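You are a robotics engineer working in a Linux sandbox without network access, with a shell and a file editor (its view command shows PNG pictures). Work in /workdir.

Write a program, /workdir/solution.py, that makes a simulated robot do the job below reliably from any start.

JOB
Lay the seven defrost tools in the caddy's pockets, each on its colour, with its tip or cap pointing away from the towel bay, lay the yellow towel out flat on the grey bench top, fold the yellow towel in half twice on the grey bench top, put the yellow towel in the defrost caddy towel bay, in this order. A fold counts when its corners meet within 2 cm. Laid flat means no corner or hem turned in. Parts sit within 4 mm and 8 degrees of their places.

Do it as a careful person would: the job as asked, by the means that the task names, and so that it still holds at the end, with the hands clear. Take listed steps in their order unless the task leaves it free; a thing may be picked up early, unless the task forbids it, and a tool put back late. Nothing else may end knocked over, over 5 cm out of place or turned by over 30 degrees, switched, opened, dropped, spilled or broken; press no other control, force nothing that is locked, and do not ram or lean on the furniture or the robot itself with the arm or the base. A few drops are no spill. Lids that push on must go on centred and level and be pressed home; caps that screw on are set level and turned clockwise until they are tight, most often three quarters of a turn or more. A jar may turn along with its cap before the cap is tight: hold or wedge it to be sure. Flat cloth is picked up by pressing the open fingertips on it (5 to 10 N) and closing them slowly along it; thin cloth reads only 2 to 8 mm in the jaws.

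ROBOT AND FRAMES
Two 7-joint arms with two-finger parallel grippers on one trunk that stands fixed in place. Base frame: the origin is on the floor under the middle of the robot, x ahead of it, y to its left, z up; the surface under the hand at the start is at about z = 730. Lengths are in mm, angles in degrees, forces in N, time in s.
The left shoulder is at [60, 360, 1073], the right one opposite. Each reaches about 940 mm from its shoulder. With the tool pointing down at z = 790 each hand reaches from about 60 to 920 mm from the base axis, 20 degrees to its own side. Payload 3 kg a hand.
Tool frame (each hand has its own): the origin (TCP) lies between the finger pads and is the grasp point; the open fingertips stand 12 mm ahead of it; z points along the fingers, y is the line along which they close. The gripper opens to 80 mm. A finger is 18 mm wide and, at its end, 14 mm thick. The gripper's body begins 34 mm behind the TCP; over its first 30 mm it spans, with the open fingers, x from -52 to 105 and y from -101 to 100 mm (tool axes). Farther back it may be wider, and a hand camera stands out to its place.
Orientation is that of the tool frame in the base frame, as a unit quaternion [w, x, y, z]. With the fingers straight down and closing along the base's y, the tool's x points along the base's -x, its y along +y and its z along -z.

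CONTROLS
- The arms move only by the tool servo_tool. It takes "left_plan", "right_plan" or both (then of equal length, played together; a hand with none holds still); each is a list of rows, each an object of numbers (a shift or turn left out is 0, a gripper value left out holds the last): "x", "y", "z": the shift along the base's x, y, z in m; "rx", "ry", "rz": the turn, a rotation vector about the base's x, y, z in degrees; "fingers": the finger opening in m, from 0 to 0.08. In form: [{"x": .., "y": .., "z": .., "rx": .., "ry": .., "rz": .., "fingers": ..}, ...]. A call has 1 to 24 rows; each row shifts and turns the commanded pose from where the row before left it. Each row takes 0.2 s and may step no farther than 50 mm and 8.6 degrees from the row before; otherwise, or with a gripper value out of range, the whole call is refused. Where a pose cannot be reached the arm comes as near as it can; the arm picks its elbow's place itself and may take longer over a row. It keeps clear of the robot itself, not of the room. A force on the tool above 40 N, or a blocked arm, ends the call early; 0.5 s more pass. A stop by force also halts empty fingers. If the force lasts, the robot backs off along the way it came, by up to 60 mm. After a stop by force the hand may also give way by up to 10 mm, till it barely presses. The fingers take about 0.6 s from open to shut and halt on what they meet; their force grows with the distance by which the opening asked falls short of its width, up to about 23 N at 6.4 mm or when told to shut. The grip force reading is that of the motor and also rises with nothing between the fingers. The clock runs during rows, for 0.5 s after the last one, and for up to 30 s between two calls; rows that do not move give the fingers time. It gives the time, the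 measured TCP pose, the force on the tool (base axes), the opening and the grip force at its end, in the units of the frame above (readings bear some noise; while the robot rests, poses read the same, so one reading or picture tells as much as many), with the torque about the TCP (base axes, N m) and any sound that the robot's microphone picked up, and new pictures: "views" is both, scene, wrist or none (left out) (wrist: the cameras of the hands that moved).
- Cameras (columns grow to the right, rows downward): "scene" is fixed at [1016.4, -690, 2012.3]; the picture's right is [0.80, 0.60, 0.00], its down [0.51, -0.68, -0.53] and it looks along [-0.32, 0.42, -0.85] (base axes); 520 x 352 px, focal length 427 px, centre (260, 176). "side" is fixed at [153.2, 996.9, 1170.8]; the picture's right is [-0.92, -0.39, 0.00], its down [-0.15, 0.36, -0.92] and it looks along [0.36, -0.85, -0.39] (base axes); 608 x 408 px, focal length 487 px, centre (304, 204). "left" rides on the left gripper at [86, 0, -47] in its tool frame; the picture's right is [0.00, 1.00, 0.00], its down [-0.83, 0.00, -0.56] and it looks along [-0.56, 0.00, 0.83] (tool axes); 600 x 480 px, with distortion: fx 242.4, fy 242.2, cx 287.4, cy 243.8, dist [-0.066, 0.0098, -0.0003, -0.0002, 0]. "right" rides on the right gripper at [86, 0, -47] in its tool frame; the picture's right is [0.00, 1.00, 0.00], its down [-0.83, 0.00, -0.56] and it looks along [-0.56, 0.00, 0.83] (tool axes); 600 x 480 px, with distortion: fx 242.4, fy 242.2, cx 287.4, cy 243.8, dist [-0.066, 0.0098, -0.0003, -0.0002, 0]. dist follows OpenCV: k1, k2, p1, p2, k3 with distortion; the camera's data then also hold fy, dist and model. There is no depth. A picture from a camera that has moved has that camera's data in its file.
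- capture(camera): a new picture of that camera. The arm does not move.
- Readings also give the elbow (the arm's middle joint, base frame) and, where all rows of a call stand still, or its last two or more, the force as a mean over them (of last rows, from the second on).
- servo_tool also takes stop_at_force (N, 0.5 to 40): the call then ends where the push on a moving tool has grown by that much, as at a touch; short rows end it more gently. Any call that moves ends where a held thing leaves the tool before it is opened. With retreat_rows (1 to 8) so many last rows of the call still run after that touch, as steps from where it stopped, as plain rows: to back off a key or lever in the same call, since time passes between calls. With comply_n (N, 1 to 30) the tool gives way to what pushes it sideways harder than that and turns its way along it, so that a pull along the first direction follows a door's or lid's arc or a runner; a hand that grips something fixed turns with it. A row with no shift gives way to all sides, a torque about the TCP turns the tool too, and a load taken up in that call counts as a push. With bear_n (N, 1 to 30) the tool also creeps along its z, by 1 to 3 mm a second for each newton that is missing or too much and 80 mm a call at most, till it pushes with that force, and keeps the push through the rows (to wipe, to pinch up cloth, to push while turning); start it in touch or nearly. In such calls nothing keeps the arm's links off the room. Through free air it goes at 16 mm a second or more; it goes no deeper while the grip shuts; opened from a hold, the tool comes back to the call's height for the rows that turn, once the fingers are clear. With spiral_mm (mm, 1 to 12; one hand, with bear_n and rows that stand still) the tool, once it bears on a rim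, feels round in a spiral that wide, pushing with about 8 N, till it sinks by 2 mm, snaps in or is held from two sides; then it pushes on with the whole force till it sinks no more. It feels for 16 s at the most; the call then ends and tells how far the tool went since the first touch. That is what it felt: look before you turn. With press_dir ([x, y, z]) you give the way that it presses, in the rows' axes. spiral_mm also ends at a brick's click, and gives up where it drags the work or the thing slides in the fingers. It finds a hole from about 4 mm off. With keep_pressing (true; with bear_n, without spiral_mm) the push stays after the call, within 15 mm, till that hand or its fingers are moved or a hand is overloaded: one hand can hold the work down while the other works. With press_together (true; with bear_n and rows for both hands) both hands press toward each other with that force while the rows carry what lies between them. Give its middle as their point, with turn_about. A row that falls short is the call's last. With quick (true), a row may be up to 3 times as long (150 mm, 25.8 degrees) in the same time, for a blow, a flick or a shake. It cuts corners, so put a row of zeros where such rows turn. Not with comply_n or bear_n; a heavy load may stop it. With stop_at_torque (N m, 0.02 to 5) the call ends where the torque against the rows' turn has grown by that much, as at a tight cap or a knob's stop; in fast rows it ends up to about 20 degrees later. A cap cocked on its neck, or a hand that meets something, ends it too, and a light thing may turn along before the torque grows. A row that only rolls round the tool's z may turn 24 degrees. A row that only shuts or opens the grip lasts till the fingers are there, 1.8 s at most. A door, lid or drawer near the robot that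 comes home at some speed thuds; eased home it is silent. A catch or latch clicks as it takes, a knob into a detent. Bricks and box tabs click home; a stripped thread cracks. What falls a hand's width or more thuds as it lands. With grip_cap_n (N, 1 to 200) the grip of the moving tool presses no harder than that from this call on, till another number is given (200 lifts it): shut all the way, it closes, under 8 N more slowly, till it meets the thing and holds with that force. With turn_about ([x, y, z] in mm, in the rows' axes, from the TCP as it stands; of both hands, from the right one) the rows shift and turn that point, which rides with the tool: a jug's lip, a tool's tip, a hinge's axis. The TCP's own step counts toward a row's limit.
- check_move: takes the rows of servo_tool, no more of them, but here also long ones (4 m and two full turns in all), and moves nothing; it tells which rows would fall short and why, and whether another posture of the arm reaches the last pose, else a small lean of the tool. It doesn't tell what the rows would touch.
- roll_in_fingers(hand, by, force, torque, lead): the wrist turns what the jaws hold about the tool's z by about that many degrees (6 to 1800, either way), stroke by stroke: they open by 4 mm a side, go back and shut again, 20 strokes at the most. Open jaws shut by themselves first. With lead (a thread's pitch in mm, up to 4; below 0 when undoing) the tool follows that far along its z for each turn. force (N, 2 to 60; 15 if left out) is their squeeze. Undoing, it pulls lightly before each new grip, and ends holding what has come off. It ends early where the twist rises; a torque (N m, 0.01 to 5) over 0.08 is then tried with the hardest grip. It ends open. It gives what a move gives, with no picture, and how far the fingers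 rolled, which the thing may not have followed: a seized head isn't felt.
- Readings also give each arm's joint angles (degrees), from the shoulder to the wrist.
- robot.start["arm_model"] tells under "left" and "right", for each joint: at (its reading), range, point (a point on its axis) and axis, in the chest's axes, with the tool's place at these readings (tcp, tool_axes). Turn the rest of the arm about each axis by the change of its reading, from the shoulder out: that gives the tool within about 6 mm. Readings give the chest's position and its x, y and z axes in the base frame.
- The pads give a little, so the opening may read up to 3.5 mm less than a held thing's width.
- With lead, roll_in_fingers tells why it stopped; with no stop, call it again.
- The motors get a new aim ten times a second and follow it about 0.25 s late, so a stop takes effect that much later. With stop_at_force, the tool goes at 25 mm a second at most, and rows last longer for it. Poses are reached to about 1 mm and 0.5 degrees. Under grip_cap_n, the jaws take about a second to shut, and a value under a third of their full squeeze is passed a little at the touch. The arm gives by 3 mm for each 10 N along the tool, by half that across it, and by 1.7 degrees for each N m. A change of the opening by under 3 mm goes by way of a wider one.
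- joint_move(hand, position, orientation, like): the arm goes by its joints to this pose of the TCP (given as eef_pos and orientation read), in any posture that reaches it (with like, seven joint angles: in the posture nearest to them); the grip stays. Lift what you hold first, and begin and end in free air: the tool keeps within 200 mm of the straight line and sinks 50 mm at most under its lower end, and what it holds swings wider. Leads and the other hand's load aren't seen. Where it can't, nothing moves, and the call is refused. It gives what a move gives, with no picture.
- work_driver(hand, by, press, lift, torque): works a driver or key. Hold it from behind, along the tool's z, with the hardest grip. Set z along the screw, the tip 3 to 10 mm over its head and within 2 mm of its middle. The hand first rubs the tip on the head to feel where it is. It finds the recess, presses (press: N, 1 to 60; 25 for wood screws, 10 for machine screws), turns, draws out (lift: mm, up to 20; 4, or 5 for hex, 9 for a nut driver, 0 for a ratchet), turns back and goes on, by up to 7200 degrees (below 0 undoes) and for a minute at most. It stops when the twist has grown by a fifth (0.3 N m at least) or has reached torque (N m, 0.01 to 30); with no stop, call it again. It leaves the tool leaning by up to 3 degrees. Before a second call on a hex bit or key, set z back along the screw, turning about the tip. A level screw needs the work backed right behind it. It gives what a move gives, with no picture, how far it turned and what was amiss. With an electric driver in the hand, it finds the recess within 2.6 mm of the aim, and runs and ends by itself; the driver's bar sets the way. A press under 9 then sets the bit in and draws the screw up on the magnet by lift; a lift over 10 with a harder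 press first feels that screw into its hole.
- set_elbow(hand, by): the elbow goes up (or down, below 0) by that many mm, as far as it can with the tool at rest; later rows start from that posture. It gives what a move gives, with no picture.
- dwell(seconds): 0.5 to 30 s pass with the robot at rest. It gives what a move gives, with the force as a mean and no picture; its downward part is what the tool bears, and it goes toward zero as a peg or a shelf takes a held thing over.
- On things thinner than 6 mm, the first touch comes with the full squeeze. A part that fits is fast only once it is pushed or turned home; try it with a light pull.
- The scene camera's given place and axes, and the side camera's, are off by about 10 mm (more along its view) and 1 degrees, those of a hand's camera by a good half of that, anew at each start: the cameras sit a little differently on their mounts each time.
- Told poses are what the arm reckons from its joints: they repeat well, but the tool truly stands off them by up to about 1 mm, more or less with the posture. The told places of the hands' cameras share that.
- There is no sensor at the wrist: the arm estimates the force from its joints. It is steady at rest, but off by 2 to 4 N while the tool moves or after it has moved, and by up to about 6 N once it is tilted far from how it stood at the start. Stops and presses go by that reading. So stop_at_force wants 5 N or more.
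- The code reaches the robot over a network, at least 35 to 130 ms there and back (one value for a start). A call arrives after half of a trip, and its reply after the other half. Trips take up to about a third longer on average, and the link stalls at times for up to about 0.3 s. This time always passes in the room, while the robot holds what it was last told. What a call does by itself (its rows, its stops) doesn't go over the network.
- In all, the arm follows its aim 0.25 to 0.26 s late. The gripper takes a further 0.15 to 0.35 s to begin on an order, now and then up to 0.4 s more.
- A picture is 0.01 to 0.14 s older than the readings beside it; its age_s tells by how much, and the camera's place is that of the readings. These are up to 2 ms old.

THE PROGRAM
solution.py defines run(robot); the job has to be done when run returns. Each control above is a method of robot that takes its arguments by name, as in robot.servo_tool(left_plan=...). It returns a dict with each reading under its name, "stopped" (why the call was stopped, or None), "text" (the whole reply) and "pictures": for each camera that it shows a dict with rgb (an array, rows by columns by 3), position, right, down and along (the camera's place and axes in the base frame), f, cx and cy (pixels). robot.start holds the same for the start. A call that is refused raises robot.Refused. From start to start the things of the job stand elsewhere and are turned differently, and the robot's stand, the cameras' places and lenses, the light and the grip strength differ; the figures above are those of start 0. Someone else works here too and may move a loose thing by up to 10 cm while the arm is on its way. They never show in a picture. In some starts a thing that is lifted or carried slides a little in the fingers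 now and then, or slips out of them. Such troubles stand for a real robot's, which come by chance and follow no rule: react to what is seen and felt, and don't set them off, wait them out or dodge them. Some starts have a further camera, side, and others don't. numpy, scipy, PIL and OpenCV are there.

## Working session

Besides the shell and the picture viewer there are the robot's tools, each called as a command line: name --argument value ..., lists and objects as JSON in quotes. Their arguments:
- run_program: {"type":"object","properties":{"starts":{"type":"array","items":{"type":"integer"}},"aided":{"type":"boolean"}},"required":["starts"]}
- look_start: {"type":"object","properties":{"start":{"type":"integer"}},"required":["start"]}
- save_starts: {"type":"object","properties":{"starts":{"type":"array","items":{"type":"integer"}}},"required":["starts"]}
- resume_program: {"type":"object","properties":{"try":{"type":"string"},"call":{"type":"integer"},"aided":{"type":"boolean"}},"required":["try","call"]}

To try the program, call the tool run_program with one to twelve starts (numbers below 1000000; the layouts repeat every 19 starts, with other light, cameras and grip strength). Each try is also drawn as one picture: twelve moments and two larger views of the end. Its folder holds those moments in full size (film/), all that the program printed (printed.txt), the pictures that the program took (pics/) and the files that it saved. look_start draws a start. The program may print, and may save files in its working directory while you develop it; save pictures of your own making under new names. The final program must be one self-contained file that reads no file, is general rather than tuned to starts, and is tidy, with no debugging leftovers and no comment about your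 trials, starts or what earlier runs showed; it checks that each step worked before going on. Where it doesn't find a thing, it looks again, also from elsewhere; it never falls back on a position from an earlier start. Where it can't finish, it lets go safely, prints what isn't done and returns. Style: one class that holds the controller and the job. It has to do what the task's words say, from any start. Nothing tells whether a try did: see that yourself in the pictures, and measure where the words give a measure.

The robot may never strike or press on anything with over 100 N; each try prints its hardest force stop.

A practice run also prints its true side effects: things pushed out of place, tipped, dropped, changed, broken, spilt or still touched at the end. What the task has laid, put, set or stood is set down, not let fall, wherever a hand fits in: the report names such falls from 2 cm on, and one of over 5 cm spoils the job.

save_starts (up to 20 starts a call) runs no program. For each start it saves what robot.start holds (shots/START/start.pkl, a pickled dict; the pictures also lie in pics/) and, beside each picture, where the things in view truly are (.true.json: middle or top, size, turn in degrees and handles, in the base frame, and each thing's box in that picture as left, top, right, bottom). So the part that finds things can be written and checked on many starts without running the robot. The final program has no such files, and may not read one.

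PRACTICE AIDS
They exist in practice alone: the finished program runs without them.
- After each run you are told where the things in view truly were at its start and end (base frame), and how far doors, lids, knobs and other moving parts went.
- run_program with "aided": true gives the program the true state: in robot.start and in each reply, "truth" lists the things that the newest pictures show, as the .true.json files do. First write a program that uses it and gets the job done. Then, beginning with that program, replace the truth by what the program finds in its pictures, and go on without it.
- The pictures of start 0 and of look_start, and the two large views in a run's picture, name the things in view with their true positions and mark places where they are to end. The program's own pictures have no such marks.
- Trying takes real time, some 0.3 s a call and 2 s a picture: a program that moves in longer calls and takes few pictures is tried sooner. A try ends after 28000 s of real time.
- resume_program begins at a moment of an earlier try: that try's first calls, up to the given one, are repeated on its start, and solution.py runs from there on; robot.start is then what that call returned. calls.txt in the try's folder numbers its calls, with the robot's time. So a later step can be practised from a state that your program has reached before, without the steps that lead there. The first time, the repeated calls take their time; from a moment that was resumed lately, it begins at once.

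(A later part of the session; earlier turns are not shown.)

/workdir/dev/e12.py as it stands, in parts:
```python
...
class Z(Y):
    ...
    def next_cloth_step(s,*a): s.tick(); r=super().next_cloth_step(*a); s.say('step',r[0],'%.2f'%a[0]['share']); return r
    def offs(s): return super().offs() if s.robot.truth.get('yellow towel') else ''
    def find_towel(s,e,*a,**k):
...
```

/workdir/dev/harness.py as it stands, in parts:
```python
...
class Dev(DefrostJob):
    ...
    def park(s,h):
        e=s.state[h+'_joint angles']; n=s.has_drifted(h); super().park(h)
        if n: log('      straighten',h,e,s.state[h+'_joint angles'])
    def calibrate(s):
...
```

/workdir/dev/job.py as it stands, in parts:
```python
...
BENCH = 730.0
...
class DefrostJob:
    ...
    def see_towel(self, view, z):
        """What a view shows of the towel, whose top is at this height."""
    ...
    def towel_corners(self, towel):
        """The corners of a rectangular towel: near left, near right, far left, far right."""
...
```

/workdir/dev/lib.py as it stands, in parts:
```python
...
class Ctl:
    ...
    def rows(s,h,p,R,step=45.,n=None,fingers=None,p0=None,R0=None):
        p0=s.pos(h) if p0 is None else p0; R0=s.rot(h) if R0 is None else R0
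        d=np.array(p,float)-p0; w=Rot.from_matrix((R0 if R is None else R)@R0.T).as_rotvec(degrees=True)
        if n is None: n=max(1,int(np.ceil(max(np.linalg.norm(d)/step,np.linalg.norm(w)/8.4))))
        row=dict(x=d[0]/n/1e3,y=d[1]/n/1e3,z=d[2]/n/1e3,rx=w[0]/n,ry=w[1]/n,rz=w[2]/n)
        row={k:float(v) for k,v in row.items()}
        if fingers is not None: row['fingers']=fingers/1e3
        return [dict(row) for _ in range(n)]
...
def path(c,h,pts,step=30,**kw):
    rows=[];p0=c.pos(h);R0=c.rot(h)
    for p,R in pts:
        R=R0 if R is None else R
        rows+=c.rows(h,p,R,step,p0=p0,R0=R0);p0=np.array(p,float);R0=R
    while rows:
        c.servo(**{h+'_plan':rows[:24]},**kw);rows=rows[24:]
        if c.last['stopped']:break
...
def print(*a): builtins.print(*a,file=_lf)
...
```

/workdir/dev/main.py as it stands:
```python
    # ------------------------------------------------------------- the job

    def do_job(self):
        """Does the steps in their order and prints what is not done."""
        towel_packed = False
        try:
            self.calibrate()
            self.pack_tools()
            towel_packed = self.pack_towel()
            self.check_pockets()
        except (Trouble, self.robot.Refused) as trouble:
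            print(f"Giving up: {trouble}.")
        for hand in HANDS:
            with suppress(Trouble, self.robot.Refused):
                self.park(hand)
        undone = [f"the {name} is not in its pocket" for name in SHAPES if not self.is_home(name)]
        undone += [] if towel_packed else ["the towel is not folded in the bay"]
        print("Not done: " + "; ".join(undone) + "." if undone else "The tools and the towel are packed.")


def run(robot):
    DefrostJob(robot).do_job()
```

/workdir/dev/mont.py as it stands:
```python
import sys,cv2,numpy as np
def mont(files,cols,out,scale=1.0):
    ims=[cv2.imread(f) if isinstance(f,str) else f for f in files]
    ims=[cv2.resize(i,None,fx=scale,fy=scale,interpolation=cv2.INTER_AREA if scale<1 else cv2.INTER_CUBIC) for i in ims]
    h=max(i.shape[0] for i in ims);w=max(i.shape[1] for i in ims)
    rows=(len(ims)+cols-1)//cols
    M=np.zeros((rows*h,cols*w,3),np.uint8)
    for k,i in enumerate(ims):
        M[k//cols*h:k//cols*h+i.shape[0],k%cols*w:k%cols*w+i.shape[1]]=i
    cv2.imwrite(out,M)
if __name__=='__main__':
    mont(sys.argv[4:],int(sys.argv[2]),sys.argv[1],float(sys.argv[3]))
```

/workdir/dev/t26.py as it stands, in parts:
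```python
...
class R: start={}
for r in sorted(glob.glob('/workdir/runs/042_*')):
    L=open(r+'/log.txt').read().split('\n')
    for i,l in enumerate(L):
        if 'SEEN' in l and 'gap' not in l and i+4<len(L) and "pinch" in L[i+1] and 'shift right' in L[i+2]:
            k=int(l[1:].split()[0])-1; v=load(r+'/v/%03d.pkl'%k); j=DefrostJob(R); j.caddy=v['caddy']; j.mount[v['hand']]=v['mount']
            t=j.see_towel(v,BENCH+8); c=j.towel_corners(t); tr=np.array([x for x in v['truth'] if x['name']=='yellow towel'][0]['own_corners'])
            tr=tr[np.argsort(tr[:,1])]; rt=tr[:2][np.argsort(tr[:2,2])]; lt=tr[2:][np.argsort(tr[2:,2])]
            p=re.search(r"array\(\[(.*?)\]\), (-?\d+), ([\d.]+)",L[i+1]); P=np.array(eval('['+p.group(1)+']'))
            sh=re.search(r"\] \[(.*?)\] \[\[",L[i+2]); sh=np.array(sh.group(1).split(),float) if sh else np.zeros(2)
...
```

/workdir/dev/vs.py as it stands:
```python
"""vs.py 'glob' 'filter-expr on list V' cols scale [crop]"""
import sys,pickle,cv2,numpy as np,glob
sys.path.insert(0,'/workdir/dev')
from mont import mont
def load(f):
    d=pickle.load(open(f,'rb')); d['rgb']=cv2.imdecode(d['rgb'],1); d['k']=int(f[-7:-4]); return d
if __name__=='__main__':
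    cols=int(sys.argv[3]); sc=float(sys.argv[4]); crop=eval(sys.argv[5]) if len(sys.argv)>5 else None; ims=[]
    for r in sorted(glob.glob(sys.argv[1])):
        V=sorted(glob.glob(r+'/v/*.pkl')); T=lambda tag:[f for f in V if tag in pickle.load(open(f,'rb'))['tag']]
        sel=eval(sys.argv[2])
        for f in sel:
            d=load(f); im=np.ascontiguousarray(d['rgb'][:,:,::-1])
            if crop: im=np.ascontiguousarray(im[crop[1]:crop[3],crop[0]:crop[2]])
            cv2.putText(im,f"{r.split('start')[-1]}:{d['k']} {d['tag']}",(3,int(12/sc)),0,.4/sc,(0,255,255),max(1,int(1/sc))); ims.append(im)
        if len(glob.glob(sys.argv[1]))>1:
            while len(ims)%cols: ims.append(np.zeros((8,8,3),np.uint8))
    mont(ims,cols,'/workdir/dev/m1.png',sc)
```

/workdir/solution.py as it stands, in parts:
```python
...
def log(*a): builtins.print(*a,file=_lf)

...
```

```bash
cd /workdir; cat > dev/t30.py <<'E'
import sys,glob,re,pickle,numpy as np,cv2
sys.path.insert(0,'/workdir/dev')
from job import *
from vs import load
from mont import mont
np.set_printoptions(precision=0,suppress=True,linewidth=200,sign=' ')
class R: start={}
ims=[];rows=[]
for r in sorted(glob.glob('/workdir/runs/052_*')+glob.glob('/workdir/runs/042_*')):
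    L=[l for l in open(r+'/log.txt').read().split('\n') if 'STOP' not in l and 'straighten' not in l]
    for i,l in enumerate(L):
        if 'FLAT' in l and i+6<len(L) and 'shift left' in L[i+2]:
            k=int(l[1:].split()[0])-1; v=load(r+'/v/%03d.pkl'%k); j=DefrostJob(R); j.caddy=v['caddy']; j.mount[v['hand']]=v['mount']
            t=j.see_towel(v,BENCH+4); c=j.towel_corners(t); T=lambda v:np.array([x for x in v['truth'] if x['name']=='yellow towel'][0]['own_corners'])
            tr=T(v); idx=[np.argmin(np.linalg.norm(tr[:,:2]-p,axis=1)) for p in c]; tr=tr[idx]
            P=[np.array(eval('['+p+']')) for p in re.findall(r"array\(\[(.*?)\]\)",L[i+1])]
            mid=T(load(r+'/v/%03d.pkl'%(k+2))); 
            fin=[x for x in L[i+3:i+7] if 'SEEN' in x][0]; e=T(load(r+'/v/%03d.pkl'%(int(fin[1:].split()[0])-1)))
            o=t['outline']; edge=[o[np.abs(o[:,1]-p[1])<8][:,0].min() for p in P]
            e=e[np.argsort(-e[:,1])]; off=[]
            mid=mid[np.argsort(-mid[:,1])]
            for a,b in ((e[:2],mid[:2]),(e[2:],mid[2:])):
                bot=b[np.argmin(b[:,2])]; n=np.argmin(np.linalg.norm(a-bot,axis=1)+(a[:,2]>736)*8); off.append((a[1-n]-a[n])[:2])
            rows.append((off[1][0],r,k))
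            print(r[-2:],k,'seen-true',*(c[q]-tr[q,:2] for q in (0,1)),'z',tr[:2,2]-730,'pinch-true',P[0][:2]-tr[0,:2],P[1][:2]-tr[1,:2],'-edge %.0f %.0f'%(P[0][0]-edge[0],P[1][0]-edge[1]),'off',*off)
rows.sort(reverse=True)
for o,r,k in rows[:6]+rows[20:26]:
    im=np.ascontiguousarray(load(r+'/v/%03d.pkl'%(k+2))['rgb'][:,:,::-1]); im=(255*(im/255.)**0.7).astype(np.uint8)
    cv2.putText(im,'%s:%d %d'%(r[-2:],k,o),(5,25),0,.8,(0,0,255),2); ims.append(im)
mont(ims,4,'/workdir/dev/m1.png',0.7)
E
python3 dev/t30.py
```

```text
76 18 seen-true [ 0.  1.] [ 1. -0.] z [  3.  12.] pinch-true [ 16. -27.] [ 15.  26.] -edge 15 14 off [-4.  8.] [-10.   7.]
77 22 seen-true [-0.  1.] [ 3.  2.] z [ 3.  3.] pinch-true [ 14. -27.] [ 16.  30.] -edge 15 16 off [-4.  7.] [  1.  10.]
77 38 seen-true [-3.  5.] [-1.  1.] z [  4.  12.] pinch-true [ 12. -24.] [ 13.  29.] -edge 12 13 off [-1.  8.] [  2.  12.]
78 16 seen-true [-2.  3.] [-0.  2.] z [ 3.  8.] pinch-true [ 13. -26.] [ 13.  30.] -edge 12 13 off [-1.  3.] [ 3.  6.]
78 37 seen-true [-1.  2.] [-2. -3.] z [ 3.  3.] pinch-true [ 13. -26.] [ 12.  25.] -edge 13 12 off [-7.  7.] [ 21.  18.]
79 23 seen-true [-2.  5.] [-5. -5.] z [  8.  16.] pinch-true [ 12. -23.] [  9.  23.] -edge 13 12 off [ 3.  1.] [ 1.  8.]
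80 19 seen-true [ 3.  1.] [-0. -1.] z [ 3.  3.] pinch-true [ 17. -27.] [ 14.  26.] -edge 13 14 off [ 0.  7.] [  2.  10.]
80 38 seen-true [ 0.  0.] [-3.  3.] z [  5.  12.] pinch-true [ 14. -28.] [ 11.  30.] -edge 14 15 off [ 4.  2.] [  6.  12.]
81 16 seen-true [-0.  0.] [ 4. -2.] z [ 4.  3.] pinch-true [ 15. -28.] [ 17.  26.] -edge 13 13 off [-4. 10.] [  6.  12.]
81 37 seen-true [-1.  0.] [ 2. -4.] z [ 5.  3.] pinch-true [ 13. -27.] [ 15.  24.] -edge 13 12 off [-5. 13.] [  7.  17.]
82 16 seen-true [-2.  5.] [-5. -4.] z [ 3.  9.] pinch-true [ 12. -24.] [ 10.  23.] -edge 14 14 off [ 1.  3.] [ 19.  15.]
82 38 seen-true [-1.  3.] [-3. -0.] z [ 3.  3.] pinch-true [ 13. -25.] [ 10.  27.] -edge 13 12 off [ 1.  1.] [-3.  4.]
83 15 seen-true [-2.  3.] [-2.  3.] z [ 3.  3.] pinch-true [ 12. -24.] [ 11.  31.] -edge 14 14 off [-4.  3.] [  0.  10.]
83 35 seen-true [-3.  3.] [-2. -6.] z [ 3.  4.] pinch-true [ 12. -25.] [ 12.  22.] -edge 14 12 off [-4.  6.] [  1.  17.]
84 19 seen-true [ 2. -0.] [ 3. -1.] z [ 3.  3.] pinch-true [ 17. -28.] [ 17.  27.] -edge 17 14 off [-7.  7.] [  0.  19.]
84 40 seen-true [ 1. -0.] [ 1. -6.] z [ 3.  3.] pinch-true [ 15. -28.] [ 15.  22.] -edge 14 13 off [-7.  6.] [  3.  12.]
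85 18 seen-true [ 1.  3.] [ 1. -3.] z [ 5.  3.] pinch-true [ 15. -26.] [ 14.  25.] -edge 13 12 off [-5.  9.] [-4. 12.]
85 39 seen-true [-0.  5.] [ 3. -0.] z [ 5.  3.] pinch-true [ 14. -23.] [ 17.  27.] -edge 13 13 off [ 0.  5.] [-1.  8.]
86 16 seen-true [ 0.  3.] [-2.  2.] z [ 3.  9.] pinch-true [ 15. -25.] [ 12.  30.] -edge 14 16 off [-1.  9.] [ 3.  7.]
86 37 seen-true [ 1.  2.] [ 2. -1.] z [ 3.  3.] pinch-true [ 15. -26.] [ 16.  27.] -edge 14 13 off [-4.  5.] [-2.  7.]
87 25 seen-true [ 0.  3.] [-1. -5.] z [ 3.  8.] pinch-true [ 14. -25.] [ 13.  23.] -edge 13 12 off [-6.  5.] [  7.  18.]
87 42 seen-true [ 1. -1.] [ 0. -5.] z [ 3.  3.] pinch-true [ 15. -29.] [ 14.  23.] -edge 12 14 off [-8. 12.] [  7.  17.]
88 16 seen-true [-0.  5.] [-1. -4.] z [ 3.  7.] pinch-true [ 14. -23.] [ 13.  25.] -edge 14 11 off [-8.  8.] [ 19.  20.]
88 32 seen-true [-1.  4.] [ 4. -4.] z [ 6.  3.] pinch-true [ 14. -24.] [ 17.  24.] -edge 14 14 off [-5.  6.] [  4.  13.]
88 48 seen-true [ 0.  5.] [ 3. -2.] z [ 4.  3.] pinch-true [ 15. -24.] [ 17.  27.] -edge 14 14 off [-3.  6.] [  1.  10.]
89 16 seen-true [-0.  3.] [-4. -3.] z [ 3.  7.] pinch-true [ 13. -25.] [  9.  24.] -edge 14 13 off [-2.  4.] [ 16.  12.]
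89 38 seen-true [-0.  2.] [-3. -3.] z [ 3.  3.] pinch-true [ 14. -26.] [ 10.  26.] -edge 13 11 off [-6.  9.] [  6.  14.]
90 23 seen-true [ 1. -0.] [-1.  1.] z [ 3.  3.] pinch-true [ 15. -28.] [ 12.  29.] -edge 13 14 off [-7.  6.] [  5.  12.]
90 44 seen-true [-1.  4.] [-1. -6.] z [ 3.  3.] pinch-true [ 14. -24.] [ 13.  22.] -edge 14 12 off [-8.  7.] [  2.  15.]
91 19 seen-true [-1.  4.] [ 1.  2.] z [ 3.  9.] pinch-true [ 14. -23.] [ 15.  30.] -edge 13 13 off [ 8.  0.] [ 14.   7.]
91 36 seen-true [ 1.  2.] [ 0. -2.] z [ 3.  4.] pinch-true [ 16. -26.] [ 14.  27.] -edge 14 12 off [-7.  8.] [ 10.  14.]
92 18 seen-true [-2.  3.] [-2. -6.] z [ 4.  8.] pinch-true [ 12. -24.] [ 10.  22.] -edge 13 12 off [ 0.  6.] [ 15.  19.]
92 35 seen-true [-1.  0.] [ 0. -9.] z [ 3.  3.] pinch-true [ 13. -28.] [ 14.  18.] -edge 13 14 off [-5. 11.] [  6.  19.]
93 18 seen-true [ 0.  2.] [-1.  4.] z [ 3.  4.] pinch-true [ 15. -26.] [ 12.  31.] -edge 13 14 off [-5.  0.] [ 4.  6.]
93 34 seen-true [ 1.  3.] [-0. -0.] z [ 4.  3.] pinch-true [ 16. -25.] [ 14.  28.] -edge 14 12 off [-2.  4.] [ 0.  6.]
94 16 seen-true [ 0.  4.] [-2. -1.] z [ 3.  3.] pinch-true [ 14. -25.] [ 12.  26.] -edge 12 12 off [-1.  3.] [-2.  8.]
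94 34 seen-true [ 0.  1.] [-0. -2.] z [ 3.  3.] pinch-true [ 14. -28.] [ 14.  26.] -edge 14 13 off [-5.  7.] [ 8.  8.]
95 18 seen-true [-1.  4.] [ 3. -1.] z [ 5.  3.] pinch-true [ 14. -24.] [ 16.  26.] -edge 14 13 off [-3.  4.] [  6.  13.]
95 40 seen-true [-2.  6.] [ 2.  1.] z [ 4.  3.] pinch-true [ 12. -22.] [ 15.  29.] -edge 13 13 off [-4.  7.] [ 6.  7.]
96 17 seen-true [-1.  4.] [-1. -3.] z [ 4.  9.] pinch-true [ 14. -23.] [ 13.  26.] -edge 15 13 off [-3.  2.] [-7.  6.]
96 35 seen-true [ 1.  1.] [-0. -2.] z [ 3.  3.] pinch-true [ 15. -27.] [ 13.  26.] -edge 14 12 off [-5. 10.] [  7.  11.]
97 16 seen-true [-2.  2.] [-3.  1.] z [ 3.  3.] pinch-true [ 13. -25.] [ 10.  30.] -edge 18 16 off [-3.  3.] [-2.  7.]
97 40 seen-true [-3.  1.] [-2.  1.] z [ 3.  3.] pinch-true [ 12. -26.] [ 11.  29.] -edge 16 16 off [-10.   6.] [-1. 10.]
98 27 seen-true [ 1. -1.] [-4. -5.] z [ 3.  6.] pinch-true [ 15. -29.] [ 10.  24.] -edge 14 12 off [  0.  10.] [ 17.  19.]
99 18 seen-true [-2.  4.] [-2. -0.] z [ 3.  5.] pinch-true [ 11. -24.] [ 12.  27.] -edge 13 16 off [-1.  6.] [ 15.   9.]
99 41 seen-true [-3.  4.] [-2.  0.] z [ 3.  3.] pinch-true [ 11. -24.] [ 12.  28.] -edge 13 13 off [ 1. -1.] [-1.  5.]
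```

View /workdir/dev/m1.png

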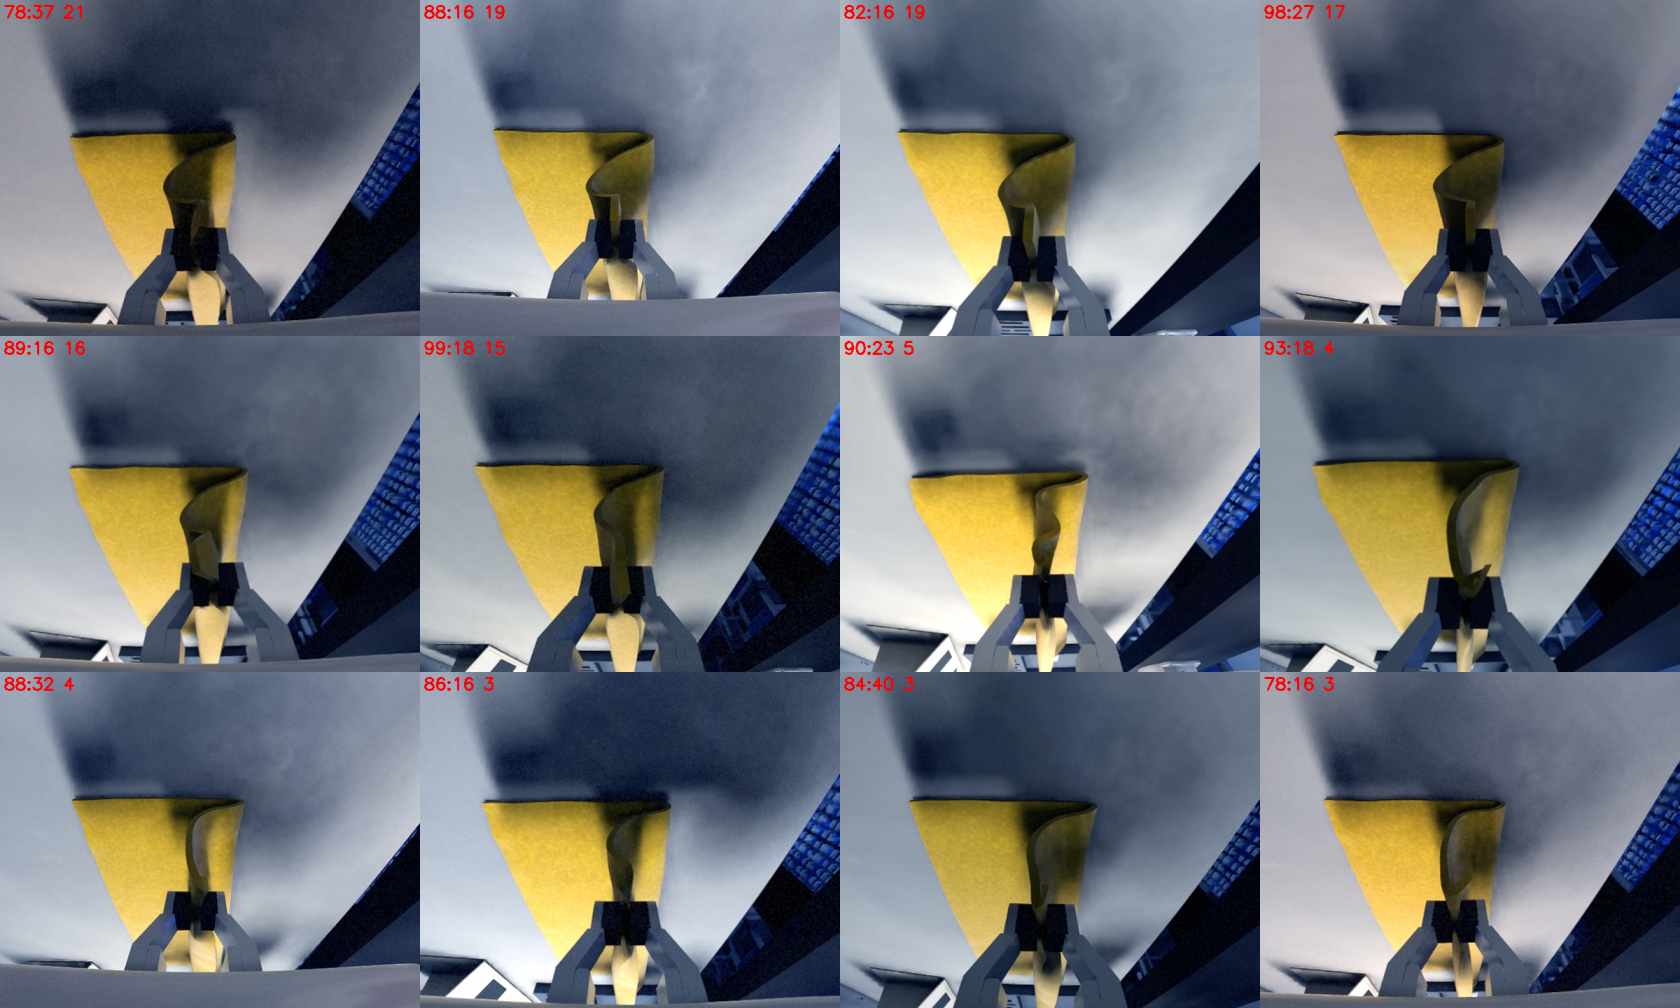

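```bash
cd /workdir; ls dev; wc -l dev/job.py dev/core.py dev/see.py dev/seetools.py dev/tools.py dev/cloth.py dev/fold.py dev/main.py; cat dev/fold.py
```

```text
__pycache__
bench.py
build.py
cal1.pkl
cat.py
cloth.py
core.py
counter
cs.py
e1.py
e10.py
e11.py
e12.py
e2.py
e3.py
e4.py
e5.py
e6.py
e7.py
e8.py
e9.py
ed.py
fold.py
fold_031.py
fold_old.py
harness.py
init.py
job.py
lg.sh
lib.py
m1.png
m2.png
main.py
mont.py
see.py
seetools.py
seetools_028.py
shapes.py
show.py
showm.py
sol.sh
summ.py
t1.py
t10.py
t11.py
t12.py
t13.py
t14.py
t15.py
t16.py
t17.py
t18.py
t19.py
t2.py
t20.py
t21.py
t22.py
t23.py
t24.py
t25.py
t26.py
t27.py
t28.py
t29.py
t3.py
t30.py
t4.py
t5.py
t6.py
t7.py
t8.py
t9.py
toolconst.py
tools.py
tools_028.py
tools_old.py
vs.py
  1659 dev/job.py
   336 dev/core.py
   110 dev/see.py
   222 dev/seetools.py
   354 dev/tools.py
   388 dev/cloth.py
   157 dev/fold.py
    22 dev/main.py
  3248 total
    # ---------------------------------------------------- folding the towel

    def towel_corners(self, towel):
        """The corners of a rectangular towel: near left, near right, far left, far right."""
        box, _, _ = self.rectangle_of(towel)
        found = [corner["at"] for corner in towel["corners"]]
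        places = []
        for ideal in box:
            nearest = min(found, key=lambda place: np.linalg.norm(place - ideal), default=ideal)
            places.append(nearest if np.linalg.norm(nearest - ideal) < 25.0 else ideal)
        places.sort(key=lambda place: place[0])
        return np.array(sorted(places[:2], key=lambda place: -place[1]) + sorted(places[2:], key=lambda place: -place[1]))

    def check_fold(self, towel, folds, slack=0.0):
        """Corners that do not meet make the outline of a folded towel too large or leave a step in it."""
        _, sides, fault = self.rectangle_of(towel)
        least, most = FOLDED_SIZE[folds]
        if np.any(sides < np.array(least) - slack) or np.any(sides > np.array(most) + slack) or fault > 22.0 + slack:
            raise Trouble(f"the corners do not meet after fold {folds}")

    def corner_shift(self, hand, expected, layers):
        """How far a corner of the part that lies on the bench has been dragged, as this hand's camera sees it."""
        towel = self.see_towel(self.photograph(hand), BENCH + CLOTH * layers)
        shifts = [corner["at"] - expected for corner in (towel["corners"] if towel else [])
                  if abs(corner["angle"] - 90.0) < 25.0]
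        shift = min(shifts, key=np.linalg.norm, default=None)
        return shift if shift is not None and np.linalg.norm(shift) < 45.0 else None

    def lay_over(self, targets, layers, drag):
        """Carries the held hem in a slack arch and lays it down. Each target is (xy, yaw, the corner that it meets)."""
        low = BENCH + TIP + 2 * layers * CLOTH + 5.0
        starts = {hand: self.position(hand)[:2] for hand in targets}
        yaws = {hand: heading(-self.rotation(hand)[:, 0]) for hand in targets}

        def arch(hand, end, marks):
            way, spin = end - starts[hand], wrap(targets[hand][1] - yaws[hand])
            return [(at(starts[hand] + ahead * way, low + up * np.linalg.norm(way)), down(yaws[hand] + spin * ahead))
                    for ahead, up in marks]

        ends = {hand: xy + drag * unit(starts[hand] - xy) for hand, (xy, _, _) in targets.items()}
        self.carry({hand: arch(hand, ends[hand], FOLD_ARCH[:4]) for hand in targets}, step=22.0, settle=1)
        for hand, (xy, _, corner) in targets.items():
            shift = self.corner_shift(hand, corner, layers)
            ends[hand] = ends[hand] if shift is None else xy + shift
        self.carry({hand: arch(hand, ends[hand], FOLD_ARCH[4:]) for hand in targets}, step=18.0, settle=1)
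        self.let_go(list(targets), 70.0)

    def fold_lengthwise(self, towel):
        """First fold: both hands lay the near hem on the far one."""
        corners = self.towel_corners(towel)
        grips, targets = {}, {}
        for index, hand in enumerate(HANDS):
            near, far = corners[index], corners[2 + index]
            way, along, far_along = unit(far - near), unit(corners[1 - index] - near), unit(corners[3 - index] - far)
            grips[hand] = (near + HEM_GRIP[0] * way + HEM_GRIP[1] * along, heading(along), way)
            stagger = STAGGER * unit(corners[2] - corners[3])
            targets[hand] = (far - 30.0 * way + (HEM_GRIP[1] - 2.0) * far_along + stagger, heading(far_along), far)
        self.hop("right", at(grips["right"][0], BENCH + 150.0), down(grips["right"][1]), tolerance=60.0)
        self.take(grips, 44.0)
        self.lay_over(targets, 1, 14.0)
        self.park("left")
        towel = self.find_towel((corners.mean(0) + corners[2:].mean(0)) / 2, 300.0, 2)
        self.check_fold(towel, 1)
        return towel

    def fold_across(self, towel):
        """Second fold: the right hand lays the end that is farther from the caddy on the other."""
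        corners = self.towel_corners(towel)
        along = unit(corners[0] + corners[2] - corners[1] - corners[3])
        out = toward(heading(along) - 90.0)
        far_side = np.median(towel["outline"][(towel["outline"] - corners.mean(0)) @ out > 55.0] @ out)
        lane = towel["outline"][np.abs(towel["outline"] @ out - far_side + 65.0) < 9.0] @ along
        grip = (far_side - 65.0) * out + (lane.min() + 20.0) * along
        if self.pinch({"right": (grip, heading(out), along)}, 56.0, 2, 12.0, 7.0) or self.opening("right") < 6.3:
            raise Trouble("not both layers could be pinched")
        self.lay_over({"right": (corners[2] - 70.0 * out - 39.0 * along, heading(out), corners[2])}, 2, 20.0)
        towel = self.find_towel((corners.mean(0) + corners[[0, 2]].mean(0)) / 2, 260.0, 4)
        self.check_fold(towel, 2)
        return towel

    # --------------------------------------------------- packing the towel

    @staticmethod
    def ridge_pose(hand, middle, yaw, ahead, z):
        """A hand's pose on the ridge of a folded towel with this middle and yaw, leant away from the other hand."""
        side = 1.0 if hand == "left" else -1.0
        place = middle + (RIDGE_GRIP[hand][0] + ahead) * toward(yaw) + RIDGE_GRIP[hand][1] * toward(yaw + 90.0)
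        return at(place, z), turn(at(toward(yaw), 0.0), -side * RIDGE_LEAN) @ down(yaw - 90.0 * side)

    def take_folded(self, towel):
        """Both hands pinch all four layers near the closed side, harder if they must; returns the towel's middle and yaw."""
        for newtons in (23.0, 26.0, 29.0):
            box, _, _ = self.rectangle_of(towel)
            middle, yaw = box.mean(0), wrap(heading(box[1] - box[0]), 90.0)
            grips = {hand: (self.ridge_pose(hand, middle, yaw, 0.0, 0.0)[0][:2], yaw + inward, toward(yaw + inward))
                     for hand, inward in zip(HANDS, (-90.0, 90.0))}
            self.hop("right", at(grips["right"][0] - (0.0, 120.0), BENCH + 170.0), down(grips["right"][1]), tolerance=60.0)
            missed = self.pinch(grips, 60.0, 4, newtons, RIDGE_LEAN)
            if not missed and self.opening("left") > 13.5 and self.opening("right") > 12.5:
                return middle, yaw
            self.travel({hand: [(self.position(hand) - 8.0 * UP, None)] for hand in HANDS}, step=5.0)
            self.let_go(HANDS, 48.0)
            self.park("left")
            towel = self.find_towel(middle, 260.0, 4)
            self.check_fold(towel, 2, 6.0)
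        raise Trouble("not all layers could be pinched")

    def put_in_bay(self, towel):
        """Lifts the folded towel and lays it in the bay, open hems first."""
        start, bay = self.take_folded(towel), (self.in_caddy(BAY_CENTRE) + 8.0 * toward(self.caddy[2]), self.caddy[2])
        lift = [(*start, 32.0, BENCH + 93.0), (*start, 63.0, BENCH + 200.0), (*bay, 112.0, BAY_FLOOR + 197.0)]
        landing = [(*bay, ahead, BAY_FLOOR + up) for ahead, up in ((112.0, 123.0), (52.0, 70.0), (0.0, 37.0), (0.0, 29.0))]
        self.carry({hand: [self.ridge_pose(hand, *mark) for mark in lift] for hand in HANDS}, settle=2)
        self.carry({hand: [self.ridge_pose(hand, *mark) for mark in landing] for hand in HANDS}, step=15.0, tolerance=12.0)
        self.let_go(HANDS, 48.0)
        self.park("right")
        towel = self.see_in_bay()
        if towel is None or np.any(np.abs(self.from_caddy(towel["outline"]) - BAY_CENTRE) > np.array(BAY_SIZE) / 2 + 3.0):
            raise Trouble("the towel does not lie within the bay")
        self.check_fold(towel, 2, 12.0)

    def see_in_bay(self):
        return self.see_towel(self.look("left", self.in_caddy(BAY_CENTRE), 300.0, self.caddy[2]), BAY_FLOOR + 3 * CLOTH)

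    def clear_bay(self):
        """Takes the towel back to the free bench if it lies on the caddy."""
        near, side = self.cloth_area()
        cells = np.mgrid[-45.0:46.0:15.0, -90.0:91.0:15.0].reshape(2, -1).T + BAY_CENTRE
        for _ in range(3):
            towel = self.see_in_bay()
            depths = [self.depth_in(towel, cell) if towel else 0.0 for cell in self.in_caddy(cells)]
            if max(depths) < 5.0:
                break
            xy = self.in_caddy(cells[np.argmax(depths)])
            if self.pinch({"left": (xy, self.caddy[2], toward(90.0))}, 60.0, 7, 22.0):
                self.let_go(["left"])
                continue
            self.carry({"left": [(at((max(near + 130.0, 470.0), y), BENCH + z), down(0.0))
                                 for y, z in ((xy[1], 300.0), (side - 30.0, 300.0), (side - 140.0, 45.0))]})
            self.let_go(["left"])
        self.park("left")

    def pack_towel(self):
        """Lays the towel flat, folds it twice and puts it in the bay; it begins again where a step turns out badly."""
        for _ in range(6):
            try:
                near, side = self.cloth_area()
                towel = self.lay_flat((near + 250.0, side - 300.0))
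                self.put_in_bay(self.fold_across(self.fold_lengthwise(towel)))
                return True
            except Trouble as trouble:
                print(f"With the towel: {trouble}.")
                with suppress(Trouble):
                    self.put_cloth_down()
                    self.park("right")
                    self.clear_bay()
        return False
```

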